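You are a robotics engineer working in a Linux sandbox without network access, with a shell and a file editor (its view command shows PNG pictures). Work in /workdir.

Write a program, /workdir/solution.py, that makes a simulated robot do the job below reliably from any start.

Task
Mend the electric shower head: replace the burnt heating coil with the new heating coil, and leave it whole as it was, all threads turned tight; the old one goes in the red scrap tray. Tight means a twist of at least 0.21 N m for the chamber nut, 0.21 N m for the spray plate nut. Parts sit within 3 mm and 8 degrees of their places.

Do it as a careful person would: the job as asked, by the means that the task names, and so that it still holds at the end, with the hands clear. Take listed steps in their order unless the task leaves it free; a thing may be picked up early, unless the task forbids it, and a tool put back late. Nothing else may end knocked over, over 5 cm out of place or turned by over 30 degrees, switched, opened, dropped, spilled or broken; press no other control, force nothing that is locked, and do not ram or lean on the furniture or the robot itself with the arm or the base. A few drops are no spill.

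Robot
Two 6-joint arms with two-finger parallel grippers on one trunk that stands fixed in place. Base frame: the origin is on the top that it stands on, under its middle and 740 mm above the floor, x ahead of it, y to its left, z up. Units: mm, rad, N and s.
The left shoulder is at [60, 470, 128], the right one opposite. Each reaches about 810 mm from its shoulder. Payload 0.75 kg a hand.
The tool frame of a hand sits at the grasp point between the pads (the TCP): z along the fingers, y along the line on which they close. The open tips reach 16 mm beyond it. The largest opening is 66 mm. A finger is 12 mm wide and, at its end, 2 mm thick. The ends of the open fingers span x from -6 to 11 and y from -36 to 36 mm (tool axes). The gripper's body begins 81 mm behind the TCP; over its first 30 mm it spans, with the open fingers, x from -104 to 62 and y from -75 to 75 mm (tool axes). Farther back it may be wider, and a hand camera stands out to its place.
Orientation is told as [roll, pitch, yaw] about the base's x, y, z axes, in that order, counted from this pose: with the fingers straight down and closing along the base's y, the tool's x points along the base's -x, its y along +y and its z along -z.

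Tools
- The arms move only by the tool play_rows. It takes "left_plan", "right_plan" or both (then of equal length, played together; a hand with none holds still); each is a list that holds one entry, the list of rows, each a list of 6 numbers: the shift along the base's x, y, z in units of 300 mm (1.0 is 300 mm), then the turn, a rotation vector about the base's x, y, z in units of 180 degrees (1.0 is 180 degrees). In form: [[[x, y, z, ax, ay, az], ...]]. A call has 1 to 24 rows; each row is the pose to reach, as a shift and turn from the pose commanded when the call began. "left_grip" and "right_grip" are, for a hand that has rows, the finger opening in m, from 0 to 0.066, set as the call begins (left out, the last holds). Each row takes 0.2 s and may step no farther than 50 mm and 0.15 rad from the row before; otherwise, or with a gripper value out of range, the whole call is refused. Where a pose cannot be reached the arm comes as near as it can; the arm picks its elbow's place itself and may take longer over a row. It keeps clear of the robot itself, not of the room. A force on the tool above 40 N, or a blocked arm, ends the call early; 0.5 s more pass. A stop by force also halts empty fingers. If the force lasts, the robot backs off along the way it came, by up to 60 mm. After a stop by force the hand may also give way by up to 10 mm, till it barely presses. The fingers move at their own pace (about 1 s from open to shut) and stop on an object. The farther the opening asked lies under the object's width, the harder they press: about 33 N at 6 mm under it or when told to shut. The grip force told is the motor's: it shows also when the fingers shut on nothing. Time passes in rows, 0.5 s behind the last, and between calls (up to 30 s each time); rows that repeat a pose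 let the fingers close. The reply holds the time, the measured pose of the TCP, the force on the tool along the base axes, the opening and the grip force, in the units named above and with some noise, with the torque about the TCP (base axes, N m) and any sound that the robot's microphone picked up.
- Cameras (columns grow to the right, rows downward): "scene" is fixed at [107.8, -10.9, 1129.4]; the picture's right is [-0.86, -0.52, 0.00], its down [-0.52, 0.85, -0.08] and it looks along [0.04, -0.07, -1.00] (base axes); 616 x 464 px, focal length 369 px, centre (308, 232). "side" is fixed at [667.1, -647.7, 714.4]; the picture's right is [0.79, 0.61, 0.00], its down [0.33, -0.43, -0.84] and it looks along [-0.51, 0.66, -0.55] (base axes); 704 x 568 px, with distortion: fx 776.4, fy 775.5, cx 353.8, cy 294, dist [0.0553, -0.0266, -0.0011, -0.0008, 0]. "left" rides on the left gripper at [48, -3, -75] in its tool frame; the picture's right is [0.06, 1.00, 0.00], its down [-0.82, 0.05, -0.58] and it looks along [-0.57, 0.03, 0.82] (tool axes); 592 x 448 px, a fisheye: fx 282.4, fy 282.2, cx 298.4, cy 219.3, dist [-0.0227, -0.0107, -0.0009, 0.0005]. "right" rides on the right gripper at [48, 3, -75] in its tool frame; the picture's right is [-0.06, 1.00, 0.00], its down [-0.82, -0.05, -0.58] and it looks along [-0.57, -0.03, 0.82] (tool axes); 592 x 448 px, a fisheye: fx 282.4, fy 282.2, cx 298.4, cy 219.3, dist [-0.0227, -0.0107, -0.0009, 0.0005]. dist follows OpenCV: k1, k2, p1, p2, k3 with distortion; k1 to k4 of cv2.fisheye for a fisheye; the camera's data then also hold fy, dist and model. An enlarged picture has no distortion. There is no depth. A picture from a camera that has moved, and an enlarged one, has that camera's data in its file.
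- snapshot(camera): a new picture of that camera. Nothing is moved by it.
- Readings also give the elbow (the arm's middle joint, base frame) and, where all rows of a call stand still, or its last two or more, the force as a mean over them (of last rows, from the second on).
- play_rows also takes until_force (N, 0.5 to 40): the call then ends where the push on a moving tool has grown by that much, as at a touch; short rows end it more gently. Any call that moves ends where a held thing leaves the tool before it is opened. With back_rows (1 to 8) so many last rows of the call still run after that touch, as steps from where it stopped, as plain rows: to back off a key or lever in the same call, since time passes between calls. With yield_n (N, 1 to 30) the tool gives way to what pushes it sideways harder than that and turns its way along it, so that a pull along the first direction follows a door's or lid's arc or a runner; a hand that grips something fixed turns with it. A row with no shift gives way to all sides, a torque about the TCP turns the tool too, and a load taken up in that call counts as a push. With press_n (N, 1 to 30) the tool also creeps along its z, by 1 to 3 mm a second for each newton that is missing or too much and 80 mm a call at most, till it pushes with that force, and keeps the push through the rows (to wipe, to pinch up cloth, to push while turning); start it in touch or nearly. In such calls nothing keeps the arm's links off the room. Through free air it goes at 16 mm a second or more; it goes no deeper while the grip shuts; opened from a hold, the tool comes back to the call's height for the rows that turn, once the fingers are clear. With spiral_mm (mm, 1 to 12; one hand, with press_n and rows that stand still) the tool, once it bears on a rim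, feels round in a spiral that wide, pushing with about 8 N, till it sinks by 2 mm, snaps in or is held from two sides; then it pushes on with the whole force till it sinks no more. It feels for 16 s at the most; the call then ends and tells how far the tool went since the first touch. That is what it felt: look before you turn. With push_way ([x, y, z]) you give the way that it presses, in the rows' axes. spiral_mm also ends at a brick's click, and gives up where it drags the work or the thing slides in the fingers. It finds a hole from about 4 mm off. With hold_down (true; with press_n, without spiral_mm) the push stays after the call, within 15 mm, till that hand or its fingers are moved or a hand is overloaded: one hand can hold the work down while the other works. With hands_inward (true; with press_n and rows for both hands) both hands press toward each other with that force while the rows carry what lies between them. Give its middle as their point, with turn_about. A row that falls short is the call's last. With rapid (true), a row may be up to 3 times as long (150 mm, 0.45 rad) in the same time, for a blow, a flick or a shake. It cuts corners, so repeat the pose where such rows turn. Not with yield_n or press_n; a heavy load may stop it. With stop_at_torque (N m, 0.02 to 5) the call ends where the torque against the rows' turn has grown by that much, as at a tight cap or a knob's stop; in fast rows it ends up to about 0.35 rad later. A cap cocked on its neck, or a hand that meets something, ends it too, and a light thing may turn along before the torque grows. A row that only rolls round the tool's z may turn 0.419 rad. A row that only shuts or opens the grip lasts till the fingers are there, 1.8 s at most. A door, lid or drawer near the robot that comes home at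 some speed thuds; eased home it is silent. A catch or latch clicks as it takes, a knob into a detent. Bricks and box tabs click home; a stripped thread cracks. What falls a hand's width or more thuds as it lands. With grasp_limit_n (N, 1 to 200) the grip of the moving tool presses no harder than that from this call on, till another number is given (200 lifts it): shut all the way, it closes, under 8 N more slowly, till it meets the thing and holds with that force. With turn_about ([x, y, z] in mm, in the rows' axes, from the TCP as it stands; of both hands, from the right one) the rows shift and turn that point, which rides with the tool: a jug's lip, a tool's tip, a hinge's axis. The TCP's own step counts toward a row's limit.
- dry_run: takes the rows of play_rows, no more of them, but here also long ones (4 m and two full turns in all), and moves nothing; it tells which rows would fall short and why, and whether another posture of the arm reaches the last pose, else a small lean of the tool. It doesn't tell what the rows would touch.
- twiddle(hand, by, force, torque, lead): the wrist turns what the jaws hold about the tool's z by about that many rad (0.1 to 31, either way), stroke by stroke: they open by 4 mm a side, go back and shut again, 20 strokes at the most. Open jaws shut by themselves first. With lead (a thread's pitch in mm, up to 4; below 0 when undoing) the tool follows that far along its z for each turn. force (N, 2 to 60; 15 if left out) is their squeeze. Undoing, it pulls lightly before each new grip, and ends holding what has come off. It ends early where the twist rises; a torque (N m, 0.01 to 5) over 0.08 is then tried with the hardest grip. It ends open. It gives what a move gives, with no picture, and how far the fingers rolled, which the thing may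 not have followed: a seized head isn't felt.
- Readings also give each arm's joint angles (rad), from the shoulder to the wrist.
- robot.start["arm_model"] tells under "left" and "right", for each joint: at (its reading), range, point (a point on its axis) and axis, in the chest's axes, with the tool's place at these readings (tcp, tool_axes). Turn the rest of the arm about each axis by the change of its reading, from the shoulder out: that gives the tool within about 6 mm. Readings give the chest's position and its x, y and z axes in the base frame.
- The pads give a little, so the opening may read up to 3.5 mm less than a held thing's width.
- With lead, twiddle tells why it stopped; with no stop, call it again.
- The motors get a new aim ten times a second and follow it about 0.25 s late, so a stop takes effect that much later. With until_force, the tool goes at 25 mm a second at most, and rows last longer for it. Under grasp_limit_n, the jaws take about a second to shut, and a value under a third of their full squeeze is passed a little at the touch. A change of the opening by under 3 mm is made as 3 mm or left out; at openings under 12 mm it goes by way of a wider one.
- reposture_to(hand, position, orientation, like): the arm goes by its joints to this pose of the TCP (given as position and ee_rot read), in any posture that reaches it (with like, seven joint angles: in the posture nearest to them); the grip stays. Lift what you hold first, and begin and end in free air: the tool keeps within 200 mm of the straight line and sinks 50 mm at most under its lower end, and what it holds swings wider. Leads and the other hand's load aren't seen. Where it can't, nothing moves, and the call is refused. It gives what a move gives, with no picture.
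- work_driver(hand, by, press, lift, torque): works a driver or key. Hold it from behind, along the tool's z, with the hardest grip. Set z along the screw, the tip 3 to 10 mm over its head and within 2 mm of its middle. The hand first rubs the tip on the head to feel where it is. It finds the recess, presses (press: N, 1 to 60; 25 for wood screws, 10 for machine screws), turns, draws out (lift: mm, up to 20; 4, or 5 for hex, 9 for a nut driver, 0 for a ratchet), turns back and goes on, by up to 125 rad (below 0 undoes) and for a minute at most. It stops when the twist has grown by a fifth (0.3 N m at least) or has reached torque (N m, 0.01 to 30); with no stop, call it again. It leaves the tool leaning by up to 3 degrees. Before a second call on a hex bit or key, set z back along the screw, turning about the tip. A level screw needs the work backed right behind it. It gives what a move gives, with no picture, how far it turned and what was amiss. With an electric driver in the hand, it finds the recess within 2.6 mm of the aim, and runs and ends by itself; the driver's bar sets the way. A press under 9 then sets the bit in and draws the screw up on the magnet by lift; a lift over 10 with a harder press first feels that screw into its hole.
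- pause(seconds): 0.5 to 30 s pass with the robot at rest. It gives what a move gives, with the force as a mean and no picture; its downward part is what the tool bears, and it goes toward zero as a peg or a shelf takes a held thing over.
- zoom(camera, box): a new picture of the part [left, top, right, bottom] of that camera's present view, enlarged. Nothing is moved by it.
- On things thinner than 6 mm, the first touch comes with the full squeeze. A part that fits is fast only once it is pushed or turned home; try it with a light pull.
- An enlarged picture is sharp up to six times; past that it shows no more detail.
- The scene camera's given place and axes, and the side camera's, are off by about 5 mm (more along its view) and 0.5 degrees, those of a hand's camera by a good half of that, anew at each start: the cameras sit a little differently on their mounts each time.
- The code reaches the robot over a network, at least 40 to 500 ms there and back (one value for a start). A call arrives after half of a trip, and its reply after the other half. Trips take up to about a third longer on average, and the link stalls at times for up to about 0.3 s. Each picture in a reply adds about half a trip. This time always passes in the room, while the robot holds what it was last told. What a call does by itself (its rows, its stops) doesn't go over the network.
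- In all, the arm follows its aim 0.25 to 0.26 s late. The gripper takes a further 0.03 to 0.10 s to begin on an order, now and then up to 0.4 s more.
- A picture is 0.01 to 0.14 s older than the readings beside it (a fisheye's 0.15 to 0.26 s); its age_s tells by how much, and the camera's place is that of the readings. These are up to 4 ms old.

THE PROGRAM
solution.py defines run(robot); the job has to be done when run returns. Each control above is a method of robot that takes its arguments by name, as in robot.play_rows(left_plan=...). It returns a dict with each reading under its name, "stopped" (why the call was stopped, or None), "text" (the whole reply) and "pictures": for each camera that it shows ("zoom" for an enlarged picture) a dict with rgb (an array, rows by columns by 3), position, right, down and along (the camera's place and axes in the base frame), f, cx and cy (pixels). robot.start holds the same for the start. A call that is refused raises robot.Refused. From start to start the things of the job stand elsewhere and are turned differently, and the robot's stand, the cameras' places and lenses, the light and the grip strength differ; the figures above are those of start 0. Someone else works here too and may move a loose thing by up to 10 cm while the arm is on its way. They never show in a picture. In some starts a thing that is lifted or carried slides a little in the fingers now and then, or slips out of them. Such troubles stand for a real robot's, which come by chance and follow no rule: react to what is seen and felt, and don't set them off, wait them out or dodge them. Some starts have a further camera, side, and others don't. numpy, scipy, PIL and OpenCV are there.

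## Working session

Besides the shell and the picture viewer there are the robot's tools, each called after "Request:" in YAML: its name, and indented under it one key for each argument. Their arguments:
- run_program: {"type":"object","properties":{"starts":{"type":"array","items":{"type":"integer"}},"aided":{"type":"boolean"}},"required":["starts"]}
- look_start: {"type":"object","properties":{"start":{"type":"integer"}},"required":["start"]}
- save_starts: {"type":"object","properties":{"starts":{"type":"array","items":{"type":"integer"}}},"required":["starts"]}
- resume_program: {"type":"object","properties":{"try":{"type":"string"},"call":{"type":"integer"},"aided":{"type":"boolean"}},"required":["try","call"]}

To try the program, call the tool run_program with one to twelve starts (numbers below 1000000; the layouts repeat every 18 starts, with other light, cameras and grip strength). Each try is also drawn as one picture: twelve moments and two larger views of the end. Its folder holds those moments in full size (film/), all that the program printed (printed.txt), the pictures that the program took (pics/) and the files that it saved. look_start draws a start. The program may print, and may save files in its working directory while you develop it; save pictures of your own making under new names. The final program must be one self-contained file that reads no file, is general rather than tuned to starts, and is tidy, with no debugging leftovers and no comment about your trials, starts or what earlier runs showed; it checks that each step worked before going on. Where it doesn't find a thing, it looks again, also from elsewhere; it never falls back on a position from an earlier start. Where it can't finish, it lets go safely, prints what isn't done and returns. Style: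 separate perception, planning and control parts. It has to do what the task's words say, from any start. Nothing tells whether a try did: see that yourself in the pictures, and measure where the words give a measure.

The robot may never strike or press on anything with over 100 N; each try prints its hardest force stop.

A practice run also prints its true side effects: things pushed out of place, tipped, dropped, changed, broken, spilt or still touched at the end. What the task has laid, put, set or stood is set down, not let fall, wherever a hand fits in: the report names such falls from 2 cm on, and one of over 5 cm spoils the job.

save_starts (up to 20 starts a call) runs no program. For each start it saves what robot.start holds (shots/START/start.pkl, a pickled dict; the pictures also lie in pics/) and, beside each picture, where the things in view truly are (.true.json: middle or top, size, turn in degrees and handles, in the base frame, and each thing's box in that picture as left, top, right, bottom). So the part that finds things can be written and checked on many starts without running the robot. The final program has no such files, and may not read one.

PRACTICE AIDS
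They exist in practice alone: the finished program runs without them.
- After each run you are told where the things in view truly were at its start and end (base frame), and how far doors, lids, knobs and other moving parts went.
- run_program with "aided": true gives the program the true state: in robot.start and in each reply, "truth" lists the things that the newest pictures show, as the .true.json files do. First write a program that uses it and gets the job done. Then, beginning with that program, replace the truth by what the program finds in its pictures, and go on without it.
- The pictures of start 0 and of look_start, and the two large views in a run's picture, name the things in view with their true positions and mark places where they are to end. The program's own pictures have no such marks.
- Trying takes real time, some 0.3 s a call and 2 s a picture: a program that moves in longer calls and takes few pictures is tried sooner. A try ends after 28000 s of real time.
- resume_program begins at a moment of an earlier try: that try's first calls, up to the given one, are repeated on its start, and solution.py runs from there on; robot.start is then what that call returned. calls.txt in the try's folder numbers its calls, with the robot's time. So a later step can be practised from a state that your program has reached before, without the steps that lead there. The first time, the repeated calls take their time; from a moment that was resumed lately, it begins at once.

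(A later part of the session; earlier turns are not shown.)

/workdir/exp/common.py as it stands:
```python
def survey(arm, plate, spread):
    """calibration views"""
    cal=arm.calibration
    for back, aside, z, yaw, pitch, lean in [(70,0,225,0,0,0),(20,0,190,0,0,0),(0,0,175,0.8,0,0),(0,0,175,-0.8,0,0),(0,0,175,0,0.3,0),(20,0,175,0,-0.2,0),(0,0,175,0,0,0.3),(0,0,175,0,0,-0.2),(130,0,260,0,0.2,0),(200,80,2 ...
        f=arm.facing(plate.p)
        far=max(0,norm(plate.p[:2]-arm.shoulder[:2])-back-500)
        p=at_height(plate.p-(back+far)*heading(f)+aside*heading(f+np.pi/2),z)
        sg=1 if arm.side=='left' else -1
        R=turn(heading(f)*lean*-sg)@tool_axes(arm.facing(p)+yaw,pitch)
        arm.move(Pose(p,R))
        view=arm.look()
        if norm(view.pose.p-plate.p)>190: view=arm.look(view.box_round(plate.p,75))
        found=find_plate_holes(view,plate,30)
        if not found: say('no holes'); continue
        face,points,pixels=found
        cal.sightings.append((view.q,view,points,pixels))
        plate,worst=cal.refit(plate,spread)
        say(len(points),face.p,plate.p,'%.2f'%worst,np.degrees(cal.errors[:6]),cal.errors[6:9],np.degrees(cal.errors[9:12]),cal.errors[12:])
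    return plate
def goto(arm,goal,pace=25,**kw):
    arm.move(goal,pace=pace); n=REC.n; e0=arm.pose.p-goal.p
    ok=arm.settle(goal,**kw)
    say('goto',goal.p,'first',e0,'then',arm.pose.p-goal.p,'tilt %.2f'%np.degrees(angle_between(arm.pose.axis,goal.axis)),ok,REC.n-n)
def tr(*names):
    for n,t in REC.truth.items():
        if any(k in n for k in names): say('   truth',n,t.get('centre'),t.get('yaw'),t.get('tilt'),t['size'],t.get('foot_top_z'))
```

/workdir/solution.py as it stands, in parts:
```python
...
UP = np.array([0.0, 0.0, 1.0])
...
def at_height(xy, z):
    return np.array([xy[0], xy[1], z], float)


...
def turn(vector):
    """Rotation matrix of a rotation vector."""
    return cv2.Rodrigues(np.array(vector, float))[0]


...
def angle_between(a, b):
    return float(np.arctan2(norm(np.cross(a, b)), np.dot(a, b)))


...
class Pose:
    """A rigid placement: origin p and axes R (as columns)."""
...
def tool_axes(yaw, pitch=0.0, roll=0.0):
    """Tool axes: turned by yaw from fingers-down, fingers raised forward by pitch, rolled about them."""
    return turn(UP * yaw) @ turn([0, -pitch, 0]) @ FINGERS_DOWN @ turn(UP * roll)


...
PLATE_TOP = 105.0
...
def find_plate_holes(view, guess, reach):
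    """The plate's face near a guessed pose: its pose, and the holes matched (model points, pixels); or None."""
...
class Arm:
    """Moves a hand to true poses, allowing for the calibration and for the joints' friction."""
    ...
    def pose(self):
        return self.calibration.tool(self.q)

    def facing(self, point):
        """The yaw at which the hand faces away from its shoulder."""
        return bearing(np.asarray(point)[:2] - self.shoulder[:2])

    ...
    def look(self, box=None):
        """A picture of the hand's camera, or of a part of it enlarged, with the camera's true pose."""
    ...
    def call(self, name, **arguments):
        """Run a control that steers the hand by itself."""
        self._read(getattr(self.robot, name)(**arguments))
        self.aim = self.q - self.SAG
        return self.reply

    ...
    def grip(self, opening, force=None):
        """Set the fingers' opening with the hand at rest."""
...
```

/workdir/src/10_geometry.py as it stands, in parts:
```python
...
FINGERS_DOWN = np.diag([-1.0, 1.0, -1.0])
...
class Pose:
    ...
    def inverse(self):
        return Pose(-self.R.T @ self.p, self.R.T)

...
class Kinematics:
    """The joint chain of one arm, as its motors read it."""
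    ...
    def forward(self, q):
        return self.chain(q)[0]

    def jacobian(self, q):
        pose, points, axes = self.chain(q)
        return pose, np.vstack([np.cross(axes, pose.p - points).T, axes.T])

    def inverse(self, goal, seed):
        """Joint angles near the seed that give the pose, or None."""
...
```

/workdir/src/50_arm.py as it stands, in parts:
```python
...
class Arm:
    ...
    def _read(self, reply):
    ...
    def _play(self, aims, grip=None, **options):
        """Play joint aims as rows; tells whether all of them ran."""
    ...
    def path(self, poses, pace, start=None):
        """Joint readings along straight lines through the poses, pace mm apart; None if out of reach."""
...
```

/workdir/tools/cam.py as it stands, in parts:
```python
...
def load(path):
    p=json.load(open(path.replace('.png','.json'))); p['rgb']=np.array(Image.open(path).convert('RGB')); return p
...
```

View /workdir/v/m.png

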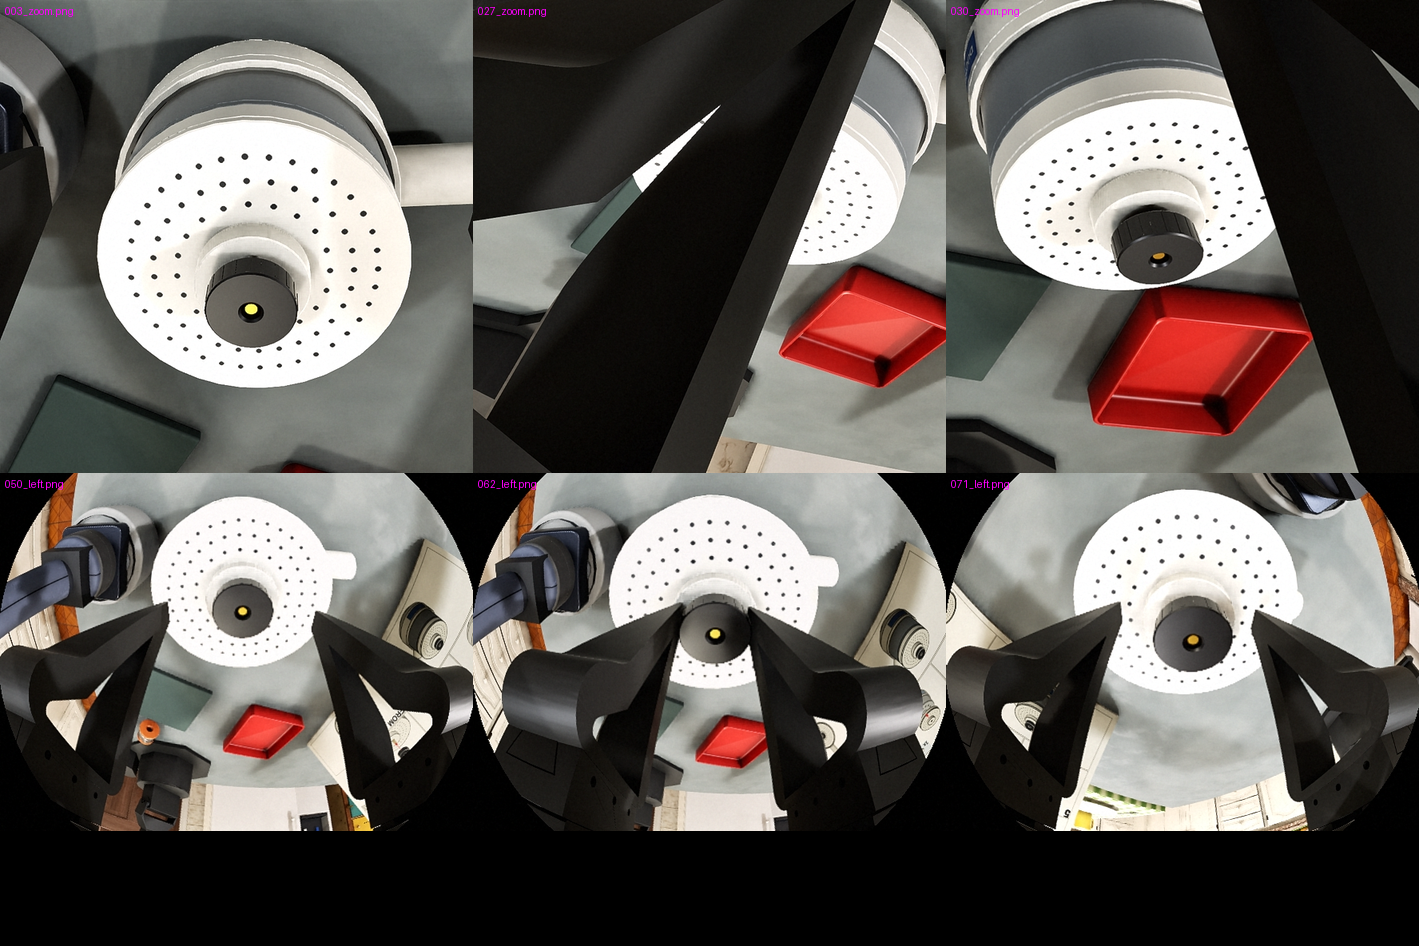

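```bash
cd /workdir && head -c 1500 runs/006_start2/calls.txt; echo ...; tail -12 runs/006_start2/calls.txt | cut -c1-200; grep -v "^left_\|^right_\|^chest" runs/006_start2/trace.txt | cut -c1-260 | head -40
```

```text
1 4.4 s play_rows
2 4.5 s snapshot
3 4.7 s zoom
4 6.4 s play_rows
5 6.5 s snapshot
6 9.0 s play_rows
7 9.1 s snapshot
8 13.1 s play_rows
9 13.2 s snapshot
10 15.8 s play_rows
11 15.9 s snapshot
12 17.9 s play_rows
13 18.0 s snapshot
14 19.8 s play_rows
15 19.9 s snapshot
16 22.0 s play_rows
17 22.1 s snapshot
18 24.5 s play_rows
19 24.6 s snapshot
20 24.8 s zoom
21 26.8 s play_rows
22 26.9 s snapshot
23 27.1 s zoom
24 29.2 s play_rows
25 29.3 s snapshot
26 29.4 s zoom
27 32.5 s play_rows
28 33.7 s play_rows
29 34.9 s play_rows
30 36.1 s play_rows
31 37.4 s play_rows
32 38.6 s play_rows
33 39.8 s play_rows
34 39.9 s snapshot
35 41.4 s play_rows
36 42.6 s play_rows
37 43.8 s play_rows
38 45.0 s play_rows
39 46.2 s play_rows
40 47.7 s play_rows
41 48.9 s play_rows
42 49.0 s snapshot
43 50.5 s play_rows
44 51.7 s play_rows
45 52.9 s play_rows
46 54.1 s play_rows
47 55.3 s play_rows
48 56.5 s play_rows
49 56.6 s snapshot
50 59.5 s play_rows
51 60.5 s play_rows
52 60.6 s snapshot
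53 127.3 s twiddle
54 127.4 s snapshot
55 193.5 s twiddle
56 193.6 s snapshot
57 257.7 s twiddle
58 257.8 s snapshot
...
47 55.3 s play_rows
48 56.5 s play_rows
49 56.6 s snapshot
50 59.5 s play_rows
51 60.5 s play_rows
52 60.6 s snapshot
53 127.3 s twiddle
54 127.4 s snapshot
55 193.5 s twiddle
56 193.6 s snapshot
57 257.7 s twiddle
58 257.8 s snapshot
[3 4s] no holes
[5 6s] 81 [138.36  -0.23 108.86] [135.     6.98 105.  ] 0.09 [-0.7   0.05  0.18  1.71  0.75 -0.13] [-0.03  1.35 -0.89] [ 0.03 -0.03 -0.  ] [1.88 0.33 1.32]
[7 9s] 84 [131.98   7.02 105.19] [135.     6.95 105.  ] 0.09 [-0.92  0.02  0.2   1.55  0.97 -1.78] [-0.13  2.26 -0.96] [ 0.09 -0.23  0.05] [ 0.28 -1.09  1.69]
[9 13s] 84 [134.98   6.72 105.09] [135.     6.91 105.  ] 0.09 [-1.02  0.12  0.16  1.7   0.95 -1.78] [-0.15  2.58 -1.21] [ 0.02 -0.33  0.06] [ 0.54 -1.45  0.98]
[11 16s] 80 [134.05   7.51 105.23] [135.     6.88 105.  ] 0.17 [-1.42  0.06 -0.07  2.38  1.21 -2.21] [-0.02  2.41 -1.07] [-0.24 -0.36  0.07] [ 0.7  -2.04  2.94]
[13 18s] 84 [134.88   6.88 104.97] [135.     6.85 105.  ] 0.18 [-1.42 -0.01 -0.02  2.38  1.28 -2.1 ] [ 0.08  1.83 -1.23] [-0.18 -0.41  0.07] [ 0.84 -1.86  3.11]
[15 20s] 81 [135.32   6.58 105.53] [135.     6.83 105.  ] 0.22 [-1.18  0.08  0.06  1.95  1.23 -2.16] [0.05 1.6  0.32] [ 0.1  -0.59  0.06] [ 1.31 -1.12  3.65]
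[17 22s] 80 [135.17   7.04 104.57] [135.    6.8 105. ] 0.26 [-1.08 -0.02  0.03  1.79  1.26 -2.17] [ 0.03  1.58 -0.83] [ 0.21 -0.47  0.06] [ 0.97 -0.83  3.28]
[20 24s] no holes
[23 27s] no holes
[26 29s] 67 [133.38   5.92 105.  ] [135.     6.79 105.  ] 0.37 [-1.13 -0.05 -0.11  1.88  1.56 -1.84] [ 0.15  0.87 -1.96] [-0.03 -0.52  0.06] [ 1.12 -1.44  3.11]
[33 40s] goto [135.     6.79 175.  ] first [ 0.84 -1.22 -8.44] then [-0.39  0.07 -1.08] tilt 0.17 False 6
[34 40s] face [135.15   6.93 105.16] [ 0. -0.  1.]
[41 49s] goto [135.15   6.93 155.  ] first [-0.2  -0.9   2.31] then [-0.13  0.6  -0.26] tilt 0.10 False 6
[42 49s] face [135.33   7.   105.08]
[48 56s] goto [135.15   6.93 134.  ] first [-0.35  0.96  0.87] then [-0.34  0.07 -0.59] tilt 0.21 True 5
[49 56s] face [135.28   6.69 105.09]
[51 60s] width 28.4 [ 0.15  0.79 28.24]
[52 60s]    truth shower head body [157.0, 13.0, 64.0] -75.0 0 [120.0, 166.0, 128.0] [0.0, 128.0]
[52 60s]    truth spray plate nut [135.0, 7.0, 123.0] -75.0 0 [30.0, 29.0, 14.0] [116.0, 130.0]
[53 127s]   <twiddle>  ['fingers rolled: -6.004', 'strokes: 3']
[53 127s] time_s: 127.3
fingers rolled: -6.004
strokes: 3
[53 127s] [ 0.39  4.93 16.92] 65.9
[54 127s]    truth shower head body [125.0, 35.0, 64.0] 27.0 0 [120.0, 166.0, 128.0] [0.0, 128.0]
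[54 127s]    truth spray plate nut [136.0, 14.0, 123.0] 76.0 0 [30.0, 29.0, 14.0] [116.0, 130.0]
[55 194s]   <twiddle>  ['fingers rolled: -4.59', 'strokes: 6']
[55 194s] time_s: 193.5
fingers rolled: -4.59
strokes: 6
[55 194s] [-0.61  7.67 17.69] 58.1
[56 194s]    truth shower head body [122.0, 35.0, 64.0] 30.0 0 [120.0, 166.0, 128.0] [0.0, 128.0]
[56 194s]    truth spray plate nut [134.0, 15.0, 123.0] 80.0 0 [30.0, 29.0, 14.0] [116.0, 130.0]
[57 258s]   <twiddle>  ['fingers rolled: -3.718', 'strokes: 6']
[57 258s] time_s: 257.7
fingers rolled: -3.718
strokes: 6
[57 258s] [ 0.84  7.44 20.39] 59.6
[58 258s]    truth shower head body [121.0, 35.0, 64.0] 31.0 0 [120.0, 166.0, 128.0] [0.0, 128.0]
```

```bash
cd /workdir && python3 - <<'E'
import pickle,numpy as np
np.set_printoptions(suppress=True,precision=3,linewidth=200)
s=pickle.load(open('shots/2/start.pkl','rb'))
print(s.keys())
for k,v in s['arm_model']['left'].items(): print(k,np.array(v))
import json
for i in range(18):
    t={}
    for c in ('scene','side','left','right'):
        import glob
        for f in glob.glob(f'shots/{i}/**/*{c}.true.json',recursive=True):
            d=json.load(open(f))
            for x in (d if isinstance(d,list) else d.get('things',d)): t[x['name']]=x
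    g=lambda n:(t[n].get('centre') or t[n].get('top'),t[n].get('yaw'),t[n].get('tilt')) if n in t else None
    n=g('spray plate nut'); 
    print(i,n,round(np.hypot(*n[0][:2])),'pipe',(g('shower head body')[1]+90+180)%360-180,'coil',g('new heating coil'),'leaf',g('shower head leaflet'),'tray',g('red scrap tray'))
E
```

```text
dict_keys(['stopped', 'text', 'time_s', 'left_position', 'left_ee_rot', 'left_force', 'left_ft_torque', 'left_width', 'left_gripper_force', 'left_joint angles', 'left_elbow', 'right_position', 'right_ee_rot', 'right_force', 'right_ft_torque', 'right_width', 'right_gripper_force', 'right_joint angles', 'right_elbow', 'chest position', 'chest axes', 'pictures', 'arm_model'])
at [-0.003 -0.334  0.     1.587  0.001  1.9   -0.003]
range [[-3.054  3.054]
 [-1.815  1.222]
 [ 0.     0.   ]
 [ 0.035  3.107]
 [-3.054  3.054]
 [-1.833  2.199]
 [-3.054  3.054]]
point [[ 60.  470.  -48. ]
 [ 60.  470.    0. ]
 [ 60.  470.    0. ]
 [ 18.  469.9 303. ]
 [208.  470.4 365.4]
 [303.  470.6 396.5]
 [301.7 470.5 291.8]]
axis [[ 0.     0.    -1.   ]
 [-0.003  1.     0.   ]
 [ 0.     0.     0.   ]
 [-0.003  1.     0.   ]
 [-0.95  -0.003 -0.312]
 [-0.002  1.    -0.001]
 [ 0.013  0.001  1.   ]]
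slides [False False False False False False False]
tcp [300.6 470.4 196.8]
tool_axes [[-1.     0.     0.012]
 [ 0.     1.    -0.001]
 [-0.012 -0.001 -1.   ]]
0 ([228.0, 52.0, 123.0], 88.0, 0) 234 pipe 178.0 coil ([232.0, 243.0, 29.0], 145.0, 0) leaf None tray ([21.0, 266.0, 13.0], 100.0, 0)
1 ([101.0, 134.0, 123.0], -97.0, 0) 168 pipe -7.0 coil ([88.0, -242.0, 29.0], 135.0, 0) leaf ([439.0, 50.0, 133.0], -103.0, 0) tray ([215.0, -243.0, 13.0], -104.0, 0)
2 ([135.0, 7.0, 123.0], -75.0, 0) 135 pipe 15.0 coil ([30.0, -317.0, 17.0], 170.0, 93) leaf ([442.0, -99.0, 133.0], -91.0, 0) tray ([234.0, -273.0, 13.0], -101.0, 0)
3 ([44.0, 150.0, 123.0], -103.0, 0) 156 pipe -13.0 coil ([74.0, -270.0, 29.0], -75.0, 0) leaf ([452.0, 7.0, 133.0], -79.0, 0) tray ([235.0, -245.0, 13.0], -95.0, 0)
4 ([146.0, 102.0, 123.0], -56.0, 0) 178 pipe 34.0 coil ([59.0, -136.0, 29.0], -122.0, 0) leaf ([412.0, -14.0, 133.0], -87.0, 0) tray ([222.0, -216.0, 13.0], -87.0, 0)
5 ([137.0, -22.0, 123.0], -91.0, 0) 139 pipe -1.0 coil ([11.0, -281.0, 29.0], 168.0, 0) leaf None tray ([202.0, -253.0, 13.0], -85.0, 0)
6 ([159.0, -17.0, 123.0], -126.0, 0) 160 pipe -36.0 coil ([12.0, -241.0, 25.0], -90.0, 21) leaf None tray ([257.0, -274.0, 13.0], -104.0, 0)
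7 ([225.0, 76.0, 123.0], 110.0, 0) 237 pipe -160.0 coil ([232.0, 254.0, 29.0], -76.0, 0) leaf None tray ([35.0, 303.0, 13.0], 90.0, 0)
8 ([157.0, 96.0, 123.0], -63.0, 0) 184 pipe 27.0 coil ([17.0, -149.0, 25.0], 35.0, 19) leaf ([460.0, 94.0, 133.0], -75.0, 0) tray ([251.0, -237.0, 13.0], -81.0, 0)
9 ([170.0, 2.0, 123.0], -58.0, 0) 170 pipe 32.0 coil ([82.0, -212.0, 29.0], -77.0, 0) leaf ([452.0, 87.0, 133.0], -79.0, 0) tray ([226.0, -216.0, 13.0], -118.0, 0)
10 ([155.0, 30.0, 123.0], -64.0, 0) 158 pipe 26.0 coil ([41.0, -314.0, 29.0], 28.0, 0) leaf None tray ([215.0, -277.0, 13.0], -86.0, 0)
11 ([138.0, 92.0, 123.0], -70.0, 0) 166 pipe 20.0 coil ([14.0, -250.0, 25.0], 84.0, 19) leaf ([449.0, 60.0, 133.0], -86.0, 0) tray ([234.0, -221.0, 13.0], -64.0, 0)
12 ([174.0, 32.0, 123.0], -124.0, 0) 177 pipe -34.0 coil ([20.0, -262.0, 29.0], 94.0, 0) leaf ([449.0, 46.0, 133.0], -91.0, 0) tray ([266.0, -220.0, 13.0], -74.0, 0)
13 ([208.0, 23.0, 123.0], 128.0, 0) 209 pipe -142.0 coil ([208.0, 249.0, 29.0], 141.0, 0) leaf None tray ([9.0, 274.0, 13.0], 83.0, 0)
14 ([52.0, 145.0, 123.0], -99.0, 0) 154 pipe -9.0 coil ([84.0, -239.0, 25.0], 96.0, 23) leaf None tray ([232.0, -218.0, 13.0], -85.0, 0)
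15 ([146.0, 47.0, 123.0], -121.0, 0) 153 pipe -31.0 coil ([12.0, -178.0, 29.0], 39.0, 0) leaf ([422.0, 38.0, 133.0], -101.0, 0) tray ([218.0, -235.0, 13.0], -93.0, 0)
16 ([145.0, 16.0, 123.0], -44.0, 0) 146 pipe 46.0 coil ([26.0, -224.0, 29.0], -92.0, 0) leaf ([434.0, -51.0, 133.0], -100.0, 0) tray ([228.0, -221.0, 13.0], -95.0, 0)
17 ([223.0, 10.0, 123.0], 112.0, 0) 223 pipe -158.0 coil ([165.0, 170.0, 17.0], 132.0, 93) leaf None tray ([25.0, 286.0, 13.0], 81.0, 0)
```

```bash
cd /workdir && cat > exp/dev.py <<'E'


# ---- development logging
import pickle as _pk, time as _time, traceback as _tb, os as _os, io as _io, base64 as _b64, zlib as _zl
np.set_printoptions(suppress=True, precision=2, linewidth=220)
STATE_B64 = None
class _Rec:
    def __init__(s, robot):
        s._r = robot; s.start = robot.start; s.Refused = robot.Refused; s.log = []; s.n = 0; s.f = open('trace.txt', 'w'); s.truth = {}; s.t = robot.start.get('time_s', 0)
        s._truth(robot.start)
    def _truth(s, r):
        for t in r.get('truth') or []: s.truth[t['name']] = dict(t, n=s.n)
    def say(s, *a):
        print(f'[{s.n} {s.t:.0f}s]', *[round(x, 3) if isinstance(x, float) else x for x in a], file=s.f, flush=True)
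    def __getattr__(s, name):
        if name.startswith('__'): raise AttributeError(name)
        def f(**kw):
            try:
                r = getattr(s._r, name)(**kw)
            except s.Refused as e:
                s.say('  <%s> REFUSED' % name, str(e)[:300]); raise
            s.n += 1; s._truth(r); s.t = r.get('time_s', s.t)
            pics = {k: {a: b for a, b in p.items() if a != 'rgb'} for k, p in r.get('pictures', {}).items()}
            s.log.append((s.n, name, kw, {**{k: v for k, v in r.items() if k != 'pictures'}, 'pictures': pics}))
            x = [l for l in r['text'].split('\n') if l and not l.startswith(('left_', 'right_', 'chest', 'time_s', 'left joints', 'right joints', 'taken')) and 'it has an f' not in l]
            if x or r['stopped']: s.say('  <%s>' % name, r['stopped'] or '', x)
            return r
        return f
    def dump(s):
        _pk.dump(dict(log=s.log, start={k: v for k, v in s.start.items() if k != 'pictures'}), open('log.pkl', 'wb'))
class _P(_pk.Pickler):
    def persistent_id(s, o):
        if o is REC: return 'REC'
        if isinstance(o, type) and globals().get(o.__name__) is o and o.__module__ == Pose.__module__: return 'cls:' + o.__name__
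        if isinstance(o, np.ndarray) and o.size > 150000: return 'none'
class _U(_pk.Unpickler):
    def persistent_load(s, i):
        return REC if i == 'REC' else None if i == 'none' else globals()[i[4:]]
def stash(label, obj):
    with open(f'state_{REC.n:04d}_{label}.pkl', 'wb') as f: _P(f).dump((REC.n, REC.truth, obj))
    say('== stash', label)
def restore():
    REC.n, truth, obj = _U(_io.BytesIO(_zl.decompress(_b64.b64decode(STATE_B64)))).load()
    REC.truth = {**truth, **REC.truth}
    return obj
def run(robot):
    global say, REC
    REC = _Rec(robot); say = REC.say
    try:
        experiment(REC)
    except Exception:
        say(_tb.format_exc()); print(_tb.format_exc()[-600:])
    finally:
        REC.dump()
E
cat > build.sh <<'E'
#!/bin/bash
# usage: build.sh experiment.py [state.pkl]
cd /workdir; cat src/*.py exp/dev.py exp/common.py "$1" > solution.py
if [ -n "$2" ]; then python3 -c "
import sys,zlib,base64
print('STATE_B64 = %r' % base64.b64encode(zlib.compress(open('$2','rb').read())).decode())" >> solution.py; fi
python3 -c "import ast;ast.parse(open('solution.py').read())"
E
cat > exp/e2.py <<'E'


def rd(arm):
    r=arm.reply; s=arm.side
    return (arm.pose.p, 'w',arm.width,'F',np.array(r.get(s+'_mean force') or r[s+'_force']),'T',np.array(r[s+'_ft_torque']),'q6 %.3f'%arm.q[5], 'lean %.2f'%np.degrees(angle_between(arm.pose.axis,-UP)))
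def experiment(robot):
    L=Arm(robot,'left'); 
    T=robot.truth['spray plate']
    plate=Pose(at_height(T['centre'],PLATE_TOP),turn(UP*np.radians(T['yaw'])))
    plate=survey(L,plate,0.3)
    f=L.facing(plate.p); R=tool_axes(f-0.8)
    goto(L,Pose(at_height(plate.p,160),R))
    v=L.look(); face=find_plate_holes(v,plate,10)[0]; say('face',face.p,face.axis)
    goto(L,Pose(at_height(face.p,135),R),pace=8)
    stash('atnut',(L,face))
    say('width',L.grip(0,200),L.pose.p-face.p); v=L.look(); tr('body','nut')
    say(*rd(L))
    L.call('play_rows',left_plan=[[[0]*6]*10],press_n=15.0); say(*rd(L)); L.look(); tr('body','nut')
    for k in range(4):
        L.call('play_rows',left_plan=[[[0,0,0,0,0,0.05*(i+1)/np.pi] for i in range(6)]],press_n=15.0); say(*rd(L)); L.look(); tr('body','nut')
E
python3 - <<'E'
import re
s=open('/workdir/exp/common.py').read()
s=s.replace("[(70,0,225,0,0,0),(20,0,190,0,0,0),","[(20,0,190,0,0,0),").replace(",(130,0,260,0,0.2,0),(200,80,200,0,0,0),(230,-60,240,0,0,0)]","]")
open('/workdir/exp/common.py','w').write(s)
E
./build.sh exp/e2.py
```

```text
(no output)
```

Request:
run_program:
  starts: [2]
  aided: true

```text
start 2: the program ran to its end; ended at 46 s after 36 calls; force stops 0; side effects: shower knob is still touched; picture: runs/007_start2/film.png
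truly, at the start (base frame, mm): shower head body middle [157.0, 13.0, 64.0], turned -75.0 degrees; spreader bowl middle [135.0, 7.0, 74.0], turned -75.0 degrees; spray plate middle [135.0, 7.0, 103.0], turned -75.0 degrees; new heating coil middle [30.0, -317.0, 17.0], turned 170.0 degrees; spray plate nut middle [135.0, 7.0, 123.0], turned -75.0 degrees; scrap tray top [234.0, -273.0, 4.0], turned -101.0 degrees; red scrap tray middle [234.0, -273.0, 13.0], turned -101.0 degrees; shower head leaflet middle [442.0, -99.0, 133.0], turned -91.0 degrees; spare coil board middle [71.0, -230.0, 5.0], turned -108.0 degrees
truly, at the end (base frame, mm): shower head body middle [157.0, 13.0, 64.0], turned -75.0 degrees; spreader bowl middle [135.0, 7.0, 74.0], turned -75.0 degrees; spray plate middle [135.0, 7.0, 103.0], turned -75.0 degrees; new heating coil middle [30.0, -317.0, 17.0], turned 170.0 degrees; spray plate nut middle [135.0, 7.0, 123.0], turned -7.0 degrees; scrap tray top [234.0, -273.0, 4.0], turned -101.0 degrees; spare coil board middle [71.0, -230.0, 5.0], turned -108.0 degrees; shower head leaflet middle [442.0, -99.0, 133.0], turned -91.0 degrees; red scrap tray middle [234.0, -273.0, 13.0], turned -101.0 degrees
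```

```bash
cd /workdir && cut -c1-260 runs/007_start2/trace.txt; ls runs/007_start2
```

```text
[2 5s] 81 [138.18  -0.42 109.06] [135.     6.98 105.  ] 0.09 [-0.74  0.04  0.2   1.75  0.65 -0.12] [-0.06  1.59 -0.98] [ 0.04 -0.04 -0.  ] [2.24 0.35 1.45]
[4 8s] 84 [131.91   6.95 105.01] [135.     6.94 105.  ] 0.09 [-0.95 -0.02  0.25  1.57  0.99 -1.45] [-0.13  2.31 -1.05] [ 0.13 -0.27  0.05] [ 0.25 -1.26  1.75]
[6 12s] 84 [134.86   7.29 105.07] [135.     6.93 105.  ] 0.09 [-0.99 -0.32  0.41  1.67  1.1  -1.55] [ 0.11  0.93 -1.12] [ 0.08 -0.27  0.05] [ 0.32 -1.15  3.3 ]
[8 14s] 80 [134.79   6.9  104.95] [135.     6.91 105.  ] 0.10 [-1.08 -0.36  0.45  1.83  0.98 -1.72] [ 0.07  1.33 -1.1 ] [-0.05 -0.2   0.05] [ 0.15 -1.44  3.36]
[10 16s] 83 [134.99   7.07 105.  ] [135.    6.9 105. ] 0.11 [-1.03 -0.35  0.31  1.75  1.17 -1.76] [ 0.09  1.09 -2.27] [ 0.01 -0.22  0.05] [ 0.19 -1.31  2.9 ]
[12 18s] 82 [134.67   7.   104.79] [135.     6.87 105.  ] 0.13 [-1.15 -0.3   0.13  1.97  1.21 -1.74] [ 0.02  1.71 -3.35] [-0.11 -0.12  0.06] [-0.08 -1.61  2.29]
[14 20s] 82 [134.87   6.8  105.  ] [135.     6.85 105.  ] 0.12 [-1.15 -0.32  0.15  1.96  1.23 -1.78] [ 0.06  1.47 -3.17] [-0.15 -0.17  0.06] [ 0.05 -1.69  2.48]
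[21 30s] goto [135.     6.85 160.  ] first [ 0.17 -0.71  2.94] then [ 0.38 -0.05  3.25] tilt 0.37 False 6
[22 30s] face [135.13   6.87 105.12] [-0. -0.  1.]
[23 32s] goto [135.13   6.87 135.  ] first [-0.17  0.35  0.64] then [-0.17  0.35  0.64] tilt 0.56 True 0
[23 32s] == stash atnut
[25 35s] width 28.8 [-0.36 -0.16 29.83]
[26 35s]    truth shower head body [157.0, 13.0, 64.0] -75.0 0 [120.0, 166.0, 128.0] [0.0, 128.0]
[26 35s]    truth spray plate nut [135.0, 7.0, 123.0] -75.0 0 [30.0, 29.0, 14.0] [116.0, 130.0]
[26 35s] [134.02   5.8  135.3 ] w 28.8 F [ 0.05 -0.95  5.61] T [0.27 0.16 0.01] q6 -0.769 lean 0.70
[27 38s] [134.79   6.41 134.81] w 28.8 F [-0.29 -0.89 17.27] T [0.53 0.17 0.04] q6 -0.768 lean 1.39
[28 38s]    truth shower head body [157.0, 13.0, 64.0] -75.0 0 [120.0, 166.0, 128.0] [0.0, 128.0]
[28 38s]    truth spray plate nut [135.0, 7.0, 123.0] -75.0 0 [30.0, 29.0, 14.0] [116.0, 130.0]
[29 40s] [134.81   6.13 134.77] w 28.8 F [-1.2 10.2 16. ] T [-0.17  0.3  -0.09] q6 -0.467 lean 1.41
[30 40s]    truth shower head body [157.0, 13.0, 64.0] -75.0 0 [120.0, 166.0, 128.0] [0.0, 128.0]
[30 40s]    truth spray plate nut [135.0, 7.0, 123.0] -58.0 0 [30.0, 29.0, 14.0] [116.0, 130.0]
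[31 42s] [135.12   5.86 134.67] w 28.8 F [-2.1 14.5 17.3] T [-0.16  0.21 -0.05] q6 -0.164 lean 1.05
[32 42s]    truth shower head body [157.0, 13.0, 64.0] -75.0 0 [120.0, 166.0, 128.0] [0.0, 128.0]
[32 42s]    truth spray plate nut [135.0, 7.0, 123.0] -41.0 0 [30.0, 29.0, 14.0] [116.0, 130.0]
[33 43s] [135.8    5.66 134.51] w 28.8 F [-2.  12.9 17.5] T [-0.2   0.   -0.06] q6 0.128 lean 0.68
[34 43s]    truth shower head body [157.0, 13.0, 64.0] -75.0 0 [120.0, 166.0, 128.0] [0.0, 128.0]
[34 43s]    truth spray plate nut [135.0, 7.0, 123.0] -25.0 0 [30.0, 29.0, 14.0] [116.0, 130.0]
[35 45s] [136.28   5.65 134.46] w 28.8 F [-1.6 12.  17.7] T [-0.23  0.   -0.1 ] q6 0.427 lean 0.56
[36 45s]    truth shower head body [157.0, 13.0, 64.0] -75.0 0 [120.0, 166.0, 128.0] [0.0, 128.0]
[36 45s]    truth spray plate nut [135.0, 7.0, 123.0] -7.0 0 [30.0, 29.0, 14.0] [116.0, 130.0]
calls.txt
film
film.png
log.pkl
pics
printed.txt
solution.py
state_0023_atnut.pkl
trace.txt
```

```bash
cd /workdir && cat > tools/lib.py <<'E'
import glob, json, pickle, numpy as np
from PIL import Image
np.set_printoptions(suppress=True, precision=2, linewidth=200)
for _f in sorted(glob.glob('/workdir/src/*.py')): exec(compile(open(_f).read(), _f, 'exec'))
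def load(path):
    p=json.load(open(path.replace('.png','.json'))); p['rgb']=np.array(Image.open(path).convert('RGB')); return p
def told(r,side):
    roll,pitch,yaw=r[side+'_ee_rot']
    return Pose(r[side+'_position'],turn([0,0,yaw])@turn([0,pitch,0])@turn([roll,0,0])@FINGERS_DOWN)
E
cat > /tmp/k.py <<'E'
import sys; sys.path.insert(0,'/workdir/tools')
from lib import *
D=[];T=[]
for run in ['006_start2','007_start2']:
    L=pickle.load(open(f'runs/{run}/log.pkl','rb')); st=L['start']
    K=Kinematics(st['arm_model']['left'],np.array(st['chest position']))
    cmd=told(st,'left'); q0=np.array(st['left_joint angles'])[K.JOINTS]
    cmd=K.forward(K.inverse(cmd,q0)-Arm.SAG)
    for n,name,kw,r in L['log']:
        if name not in('play_rows','snapshot','zoom'): break
        if name!='play_rows': continue
        if 'press_n' in kw: break
        row=np.array(kw['left_plan'][0][-1]); cmd=Pose(cmd.p+row[:3]*300,turn(row[3:]*np.pi)@cmd.R)
        qs=np.array(r['left_joint angles'])[K.JOINTS]
        q=K.inverse(told(r,'left'),qs); a=K.inverse(cmd,qs)
        _,J=K.jacobian(q); F=np.array(r.get('left_mean force',r['left_force'])); M=np.array(r['left_ft_torque'])
        tau=J[:3].T@F/1000+J[3:].T@M
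        D.append(q-a);T.append(tau)
        if run[:3]=='007': print(n,(q-a)*1000,tau,(qs-q)*1000)
D=np.array(D);T=np.array(T)
for i in range(6):
    A=np.c_[D[:,i],np.ones(len(D))]; c=np.linalg.lstsq(A,T[:,i],rcond=None)[0]; print(i,c,'zero at',-c[1]/c[0]*1000,'res',np.std(A@c-T[:,i]),'std',T[:,i].std())
E
python3 /tmp/k.py
```

```text
1 [ -0.64  -3.56  31.37   2.8  -16.61   1.58] [-0.75  1.35  3.52 -0.21  1.94  0.05] [ 0.47  1.39 -2.66  0.02  0.81 -0.76]
3 [ -5.9    4.45  22.99   5.06 -12.29  -9.25] [-0.17  1.86  3.7   0.08  2.    0.03] [ 0.45  0.99 -2.43 -0.22  3.06  0.3 ]
5 [-2.91 26.84  8.3  -0.69 -2.64  0.4 ] [-0.16  0.92  0.6   0.01 -0.15  0.04] [ 0.52  0.01  1.01 -1.09 -0.06  1.01]
7 [ -5.59  33.95  -5.19   8.14   7.81 -10.7 ] [-0.42 -0.35 -3.24 -0.13 -2.05  0.02] [ 0.03 -0.44 -0.31  0.54 -1.46  0.64]
9 [ -3.22  -3.21  30.78   0.22 -13.34  -1.51] [0.15 0.67 2.9  0.14 1.95 0.03] [ 0.94 -0.64 -1.38  0.    1.1   0.39]
11 [ 1.59 29.11  9.82 -5.98 -7.85  0.2 ] [-0.81 -0.62 -3.42  0.01 -2.42  0.01] [ 0.5   0.95 -2.12  0.64  0.87  0.44]
13 [-3.33  7.99  7.61  8.74 -7.09 -6.97] [ 0.03 -0.19 -0.55  0.03 -0.47 -0.03] [-0.46  0.6  -0.85 -0.39  0.44  0.32]
15 [ 2.82  5.7  17.2  -3.93 -6.92  2.33] [ 0.12  1.12  3.34 -0.03  2.11  0.02] [ 0.56  0.95 -1.86  0.48  1.41  0.69]
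16 [-2.27  6.34  7.68  7.18 -3.69 -0.03] [ 0.11 -1.82 -1.9   0.1  -0.48  0.04] [-0.17  0.7  -3.11  1.03  2.09  0.69]
17 [-5.49 29.77  8.16  5.08  2.07 -1.39] [0.01 2.11 1.97 0.02 0.37 0.01] [ 0.08 -0.49  0.21  0.05 -0.07 -2.12]
18 [-2.14 30.64  4.33 -1.37 -2.49  3.35] [-0.26 -0.42 -3.28 -0.26 -2.32 -0.02] [ 0.57  0.85 -1.6  -1.29  0.84 -0.35]
19 [ 3.75 30.68 17.98 -1.41 -6.17  2.65] [-0.06  1.48 -0.23 -0.08 -0.91  0.03] [ 0.35  1.11 -1.27 -2.09  1.22 -0.22]
20 [ 2.67 31.03 15.66  5.01 -5.35  2.15] [ 0.43  1.32 -0.39  0.25 -1.02  0.  ] [-0.56 -1.24  1.05  1.39 -0.85 -0.51]
21 [ 2.12 31.2   6.98 -2.03  3.05  0.94] [-0.09  1.79  1.83 -0.05  0.43  0.01] [-0.01 -1.41  1.76 -0.81 -1.45  0.57]
23 [ 4.5   1.64  9.92 -3.22 -4.67  1.72] [ 0.32 -1.49 -1.34 -0.02 -0.16 -0.04] [-0.61  0.72 -1.   -0.83 -0.55  0.51]
24 [ 3.87  1.61 12.31 -0.37 -9.97 -0.15] [ 0.   -1.64 -1.25  0.11  0.09  0.  ] [ 0.02  0.75 -1.39  0.32  1.75  0.38]
25 [ 3.87  1.61 12.31 -0.37 -9.97 -0.15] [ 0.04 -2.37 -1.64  0.1   0.07  0.  ] [ 0.02  0.75 -1.39  0.32  1.75  0.38]
0 [14.42 -0.05] zero at 3.649822848258426 res 0.30357241916847044 std 0.30625768898726907
1 [18.31 -0.14] zero at 7.796555542003876 res 1.141312705236129 std 1.1655546363309317
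2 [211.69  -2.61] zero at 12.328114114908459 res 1.496207413978434 std 2.371356828222792
3 [ 7.07 -0.02] zero at 2.175485916222903 res 0.10976351611713898 std 0.11314027316271584
4 [-70.08  -0.64] zero at -9.135823800650495 res 1.4315286164496273 std 1.484515249004349
5 [0.46 0.01] zero at -17.823712418680365 res 0.021611555952427603 std 0.02167153775177991
```

```bash
cd /workdir && cat >> exp/common.py <<'E'
def rd(arm):
    r=arm.reply; s=arm.side
    return (arm.pose.p, 'w',arm.width,'F',np.array(r.get(s+'_mean force') or r[s+'_force']),'T',np.array(r[s+'_ft_torque']),'q6 %.3f'%arm.q[5], 'lean %.2f'%np.degrees(angle_between(arm.pose.axis,-UP)))
def roll(arm,to,step=0.4,**kw):
    n=int(np.ceil(abs(to-arm.aim[5])/step)); aims=[]
    for k in range(1,n+1):
        a=arm.aim.copy(); a[5]+=(to-a[5])*k/n; aims.append(a)
    return arm._play(aims,**kw)
def t1(name):
    t=REC.truth.get(name); return t and (t.get('centre'),t.get('yaw'),t.get('tilt'),t.get('foot_top_z'),REC.n-t.get('n',0))
E
cat > exp/e3.py <<'E'


def experiment(robot):
    L,face=restore(); L._read(robot.start)
    say('width',L.grip(0,200),L.pose.p-face.p)
    L.call('play_rows',left_plan=[[[0]*6]*3+[[0,0,0,0,0,0.05*(i+1)/np.pi] for i in range(10)]],press_n=15.0); say(*rd(L))
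    for k in range(2):
        L.call('play_rows',left_plan=[[[0]*6]*5]); say('idle',*rd(L))
    for k in range(4):
        roll(L,2.6); L.look(); say(*rd(L),t1('spray plate nut'),t1('spray plate'))
        L.grip(42); say('open',*rd(L))
        roll(L,-2.6); v=L.look(); say(*rd(L),t1('spray plate nut'),t1('spray plate'))
        stash('stroke',(L,face))
        L.grip(0,200)
        roll(L,0); L.look(); say(*rd(L),t1('spray plate nut'),t1('spray plate'))
E
./build.sh exp/e3.py runs/007_start2/state_0023_atnut.pkl
```

```text
(no output)
```

Request:
resume_program:
  try: "007_start2"
  call: 23
  aided: true

```text
start 2: the program ran to its end; ended at 84 s after 37 calls; force stops 0; side effects: shower rose is still touched; picture: runs/008_start2/film.png
truly, at the start (base frame, mm): shower head body middle [157.0, 13.0, 64.0], turned -75.0 degrees; spreader bowl middle [135.0, 7.0, 74.0], turned -75.0 degrees; spray plate middle [135.0, 7.0, 103.0], turned -75.0 degrees; new heating coil middle [30.0, -317.0, 17.0], turned 170.0 degrees; spray plate nut middle [135.0, 7.0, 123.0], turned -75.0 degrees; scrap tray top [234.0, -273.0, 4.0], turned -101.0 degrees; red scrap tray middle [234.0, -273.0, 13.0], turned -101.0 degrees; shower head leaflet middle [442.0, -99.0, 133.0], turned -91.0 degrees; spare coil board middle [71.0, -230.0, 5.0], turned -108.0 degrees
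truly, at the end (base frame, mm): shower head body middle [100.0, -57.0, 64.0], turned 167.0 degrees; spreader bowl middle [105.0, -34.0, 74.0], turned -133.0 degrees; spray plate middle [106.0, -34.0, 103.0], turned -36.0 degrees; new heating coil middle [30.0, -317.0, 17.0], turned 170.0 degrees; spray plate nut middle [105.0, -34.0, 124.0], turned 17.0 degrees; scrap tray top [234.0, -273.0, 4.0], turned -101.0 degrees; spare coil board middle [71.0, -230.0, 5.0], turned -108.0 degrees; red scrap tray middle [234.0, -273.0, 13.0], turned -101.0 degrees; shower head leaflet middle [442.0, -99.0, 133.0], turned -91.0 degrees
```

```bash
cd /workdir && cut -c1-260 runs/008_start2/trace.txt; ls runs/008_start2; tail -3 runs/008_start2/calls.txt
```

```text
[25 35s] width 28.8 [-0.46 -0.16 29.72]
[26 38s] [135.32   6.06 134.83] w 28.8 F [-1.4  6.6 19.1] T [ 0.39  0.37 -0.01] q6 -0.265 lean 1.40
[27 40s] idle [135.32   5.96 134.83] w 28.8 F [-1.02  6.59 19.42] T [0.21 0.26 0.02] q6 -0.265 lean 1.40
[28 41s] idle [135.33   5.87 134.83] w 28.8 F [-1.52  6.8  19.36] T [ 0.21  0.22 -0.04] q6 -0.264 lean 1.44
[30 43s] [135.7    6.5  134.65] w 29.0 F [-1.1  2.7 24. ] T [0.44 0.34 0.  ] q6 2.594 lean 4.60 ([135.0, 4.0, 124.0], 118.0, 1, [117.0, 132.0], 0) ([135.0, 4.0, 104.0], -75.0, 1, [89.0, 118.0], 0)
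[31 45s] open [136.44   6.16 134.3 ] w 42.0 F [ 0.05 -2.38  0.55] T [0.24 0.14 0.03] q6 2.594 lean 4.68
[33 49s] [149.78   2.25 129.31] w 41.9 F [  5.  -11.2  14.3] T [-0.04  0.29  0.18] q6 -2.542 lean 5.30 ([104.0, -8.0, 129.0], 12.0, 12, [120.0, 139.0], 0) ([105.0, -11.0, 109.0], 148.0, 12, [80.0, 138.0], 0)
[33 49s] == stash stroke
[36 52s] [133.35   7.57 120.89] w 0.0 F [-1.7  6.1  3.9] T [ 0.12 -0.05 -0.02] q6 -0.006 lean 0.68 ([108.0, -36.0, 124.0], 20.0, 0, [117.0, 131.0], 0) ([108.0, -36.0, 103.0], 169.0, 0, [90.0, 116.0], 0)
[38 54s] [134.95   4.03 120.72] w 0.0 F [  0.5 -10.8  10.7] T [0.21 0.16 0.02] q6 2.592 lean 3.97 ([108.0, -36.0, 124.0], 20.0, 0, [117.0, 131.0], 0) ([108.0, -37.0, 103.0], 168.0, 0, [90.0, 116.0], 0)
[39 56s] open [140.59   5.18 121.51] w 41.7 F [ 1.95 -7.05  8.23] T [-0.23  0.03  0.03] q6 2.606 lean 4.29
[41 59s] [145.3    4.62 121.24] w 41.7 F [ 4.3 -9.9 10.1] T [0.13 0.08 0.07] q6 -2.557 lean 4.16 ([104.0, -35.0, 124.0], 15.0, 0, [117.0, 131.0], 0) ([103.0, -35.0, 103.0], -146.0, 0, [90.0, 116.0], 0)
[41 59s] == stash stroke
[44 62s] [130.19   6.5  120.8 ] w 0.0 F [-2.2  9.3  4. ] T [-0.22 -0.09 -0.04] q6 -0.011 lean 0.27 ([105.0, -35.0, 124.0], 16.0, 0, [117.0, 131.0], 0) ([105.0, -34.0, 103.0], -142.0, 0, [90.0, 116.0], 0)
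[46 65s] [133.06   3.27 120.88] w 0.0 F [ 0.  -9.1  6.7] T [0.19 0.17 0.03] q6 2.591 lean 3.63 ([105.0, -35.0, 124.0], 16.0, 0, [117.0, 131.0], 0) ([105.0, -34.0, 103.0], -142.0, 0, [90.0, 116.0], 0)
[47 66s] open [141.76   4.97 121.27] w 41.7 F [ 1.69 -6.55  8.07] T [0.19 0.17 0.  ] q6 2.602 lean 3.81
[49 70s] [147.43   5.38 121.16] w 41.7 F [  4.9 -10.7   9.2] T [0.11 0.04 0.1 ] q6 -2.553 lean 4.37 ([104.0, -34.0, 124.0], 15.0, 0, [117.0, 131.0], 0) ([103.0, -34.0, 103.0], -98.0, 0, [90.0, 116.0], 0)
[49 70s] == stash stroke
[52 73s] [133.03   7.49 121.  ] w 0.0 F [-2.2  9.3  3.3] T [-0.16  0.03 -0.02] q6 -0.004 lean 0.57 ([105.0, -34.0, 124.0], 16.0, 0, [117.0, 131.0], 0) ([105.0, -35.0, 103.0], -91.0, 0, [90.0, 116.0], 0)
[54 75s] [134.82   3.96 120.83] w 0.0 F [  0.7 -11.5   9.3] T [0.21 0.14 0.02] q6 2.592 lean 3.80 ([105.0, -34.0, 124.0], 16.0, 0, [117.0, 131.0], 0) ([105.0, -35.0, 103.0], -92.0, 0, [90.0, 116.0], 0)
[55 77s] open [141.17   4.87 121.55] w 42.0 F [ 2.   -7.93  8.3 ] T [0.26 0.19 0.05] q6 2.602 lean 3.97
[57 80s] [143.24   5.4  121.45] w 42.3 F [ 2.6 -4.8  4.8] T [-0.14  0.    0.  ] q6 -2.564 lean 3.99 ([105.0, -34.0, 124.0], 16.0, 0, [117.0, 131.0], 0) ([104.0, -34.0, 103.0], -39.0, 0, [90.0, 116.0], 0)
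[57 80s] == stash stroke
[60 84s] [129.98   6.79 121.03] w 0.0 F [-1.9  6.9  3.8] T [-0.04 -0.02 -0.01] q6 -0.009 lean 0.50 ([105.0, -34.0, 124.0], 17.0, 0, [117.0, 131.0], 0) ([106.0, -34.0, 103.0], -36.0, 0, [90.0, 116.0], 0)
calls.txt
film
film.png
log.pkl
pics
printed.txt
solution.py
state_0033_stroke.pkl
state_0041_stroke.pkl
state_0049_stroke.pkl
state_0057_stroke.pkl
trace.txt
58 81.8 s play_rows
59 83.9 s play_rows
60 84.0 s snapshot
```

```bash
cd /workdir && cat >> exp/common.py <<'E'
STIFF=np.array([175,175,175,30,30,30.0])
def push_aims(arm,force):
    _,J=arm.kinematics.jacobian(arm.q)
    d=J[:3].T@(-UP*force)/1000/STIFF
    d[[0,3,4,5]]=0
    return d
def bear(arm,force):
    d=push_aims(arm,force)
    a=arm.aim.copy(); goal=a.copy(); goal[1:3]=(arm.q-arm.SAG+d+np.sign(d)*arm.PLAY)[1:3]
    arm._play([a+(goal-a)*k/4 for k in (1,2,3,4,4,4)])
E
cat > exp/e3.py <<'E'


def experiment(robot):
    L,face=restore(); L._read(robot.start)
    say('width',L.grip(0,200),L.pose.p-face.p); say(*rd(L),(L.q-L.aim)*1000)
    q0=L.q.copy()
    bear(L,13); say('bear',*rd(L),(L.q-q0)*1000,(L.q-L.aim)*1000)
    for k in range(8):
        roll(L,L.aim[5]+0.03); say(*rd(L),'lag %.1f'%((L.aim-L.q)[5]*1000))
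    roll(L,L.aim[5]+0.5,0.1); say(*rd(L),'lag %.1f'%((L.aim-L.q)[5]*1000))
    bear(L,0); say('unbear',*rd(L),(L.q-q0)*1000,(L.q-L.aim)*1000)
    for k in range(4):
        roll(L,2.6); L.look(); say(*rd(L),t1('spray plate nut'),t1('spray plate'))
        L.grip(42); say('open',*rd(L))
        roll(L,-2.6); v=L.look(); say(*rd(L),t1('spray plate nut'),t1('spray plate'))
        x=find_plate_holes(v,face,10); say('face',x and (x[0].p,x[0].axis))
        stash('stroke',(L,face))
        L.grip(0,200)
        roll(L,0); L.look(); say(*rd(L),t1('spray plate nut'),t1('spray plate'))
E
./build.sh exp/e3.py runs/007_start2/state_0023_atnut.pkl
```

```text
(no output)
```

Request:
resume_program:
  try: "007_start2"
  call: 23
  aided: true

```text
start 2: the program ran to its end; ended at 91 s after 49 calls; force stops 0; side effects: shower knob is still touched; picture: runs/009_start2/film.png
truly, at the start (base frame, mm): shower head body middle [157.0, 13.0, 64.0], turned -75.0 degrees; spreader bowl middle [135.0, 7.0, 74.0], turned -75.0 degrees; spray plate middle [135.0, 7.0, 103.0], turned -75.0 degrees; new heating coil middle [30.0, -317.0, 17.0], turned 170.0 degrees; spray plate nut middle [135.0, 7.0, 123.0], turned -75.0 degrees; scrap tray top [234.0, -273.0, 4.0], turned -101.0 degrees; red scrap tray middle [234.0, -273.0, 13.0], turned -101.0 degrees; shower head leaflet middle [442.0, -99.0, 133.0], turned -91.0 degrees; spare coil board middle [71.0, -230.0, 5.0], turned -108.0 degrees
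truly, at the end (base frame, mm): shower head body middle [155.0, 19.0, 65.0], turned -61.0 degrees; spreader bowl middle [134.0, 8.0, 74.0], turned -61.0 degrees; spray plate middle [134.0, 7.0, 104.0], turned -61.0 degrees; new heating coil middle [30.0, -317.0, 17.0], turned 170.0 degrees; spray plate nut middle [134.0, 7.0, 127.0], turned 76.0 degrees; scrap tray top [234.0, -273.0, 4.0], turned -101.0 degrees; spare coil board middle [71.0, -230.0, 5.0], turned -108.0 degrees; shower head leaflet middle [442.0, -99.0, 133.0], turned -91.0 degrees; red scrap tray middle [234.0, -273.0, 13.0], turned -101.0 degrees
```

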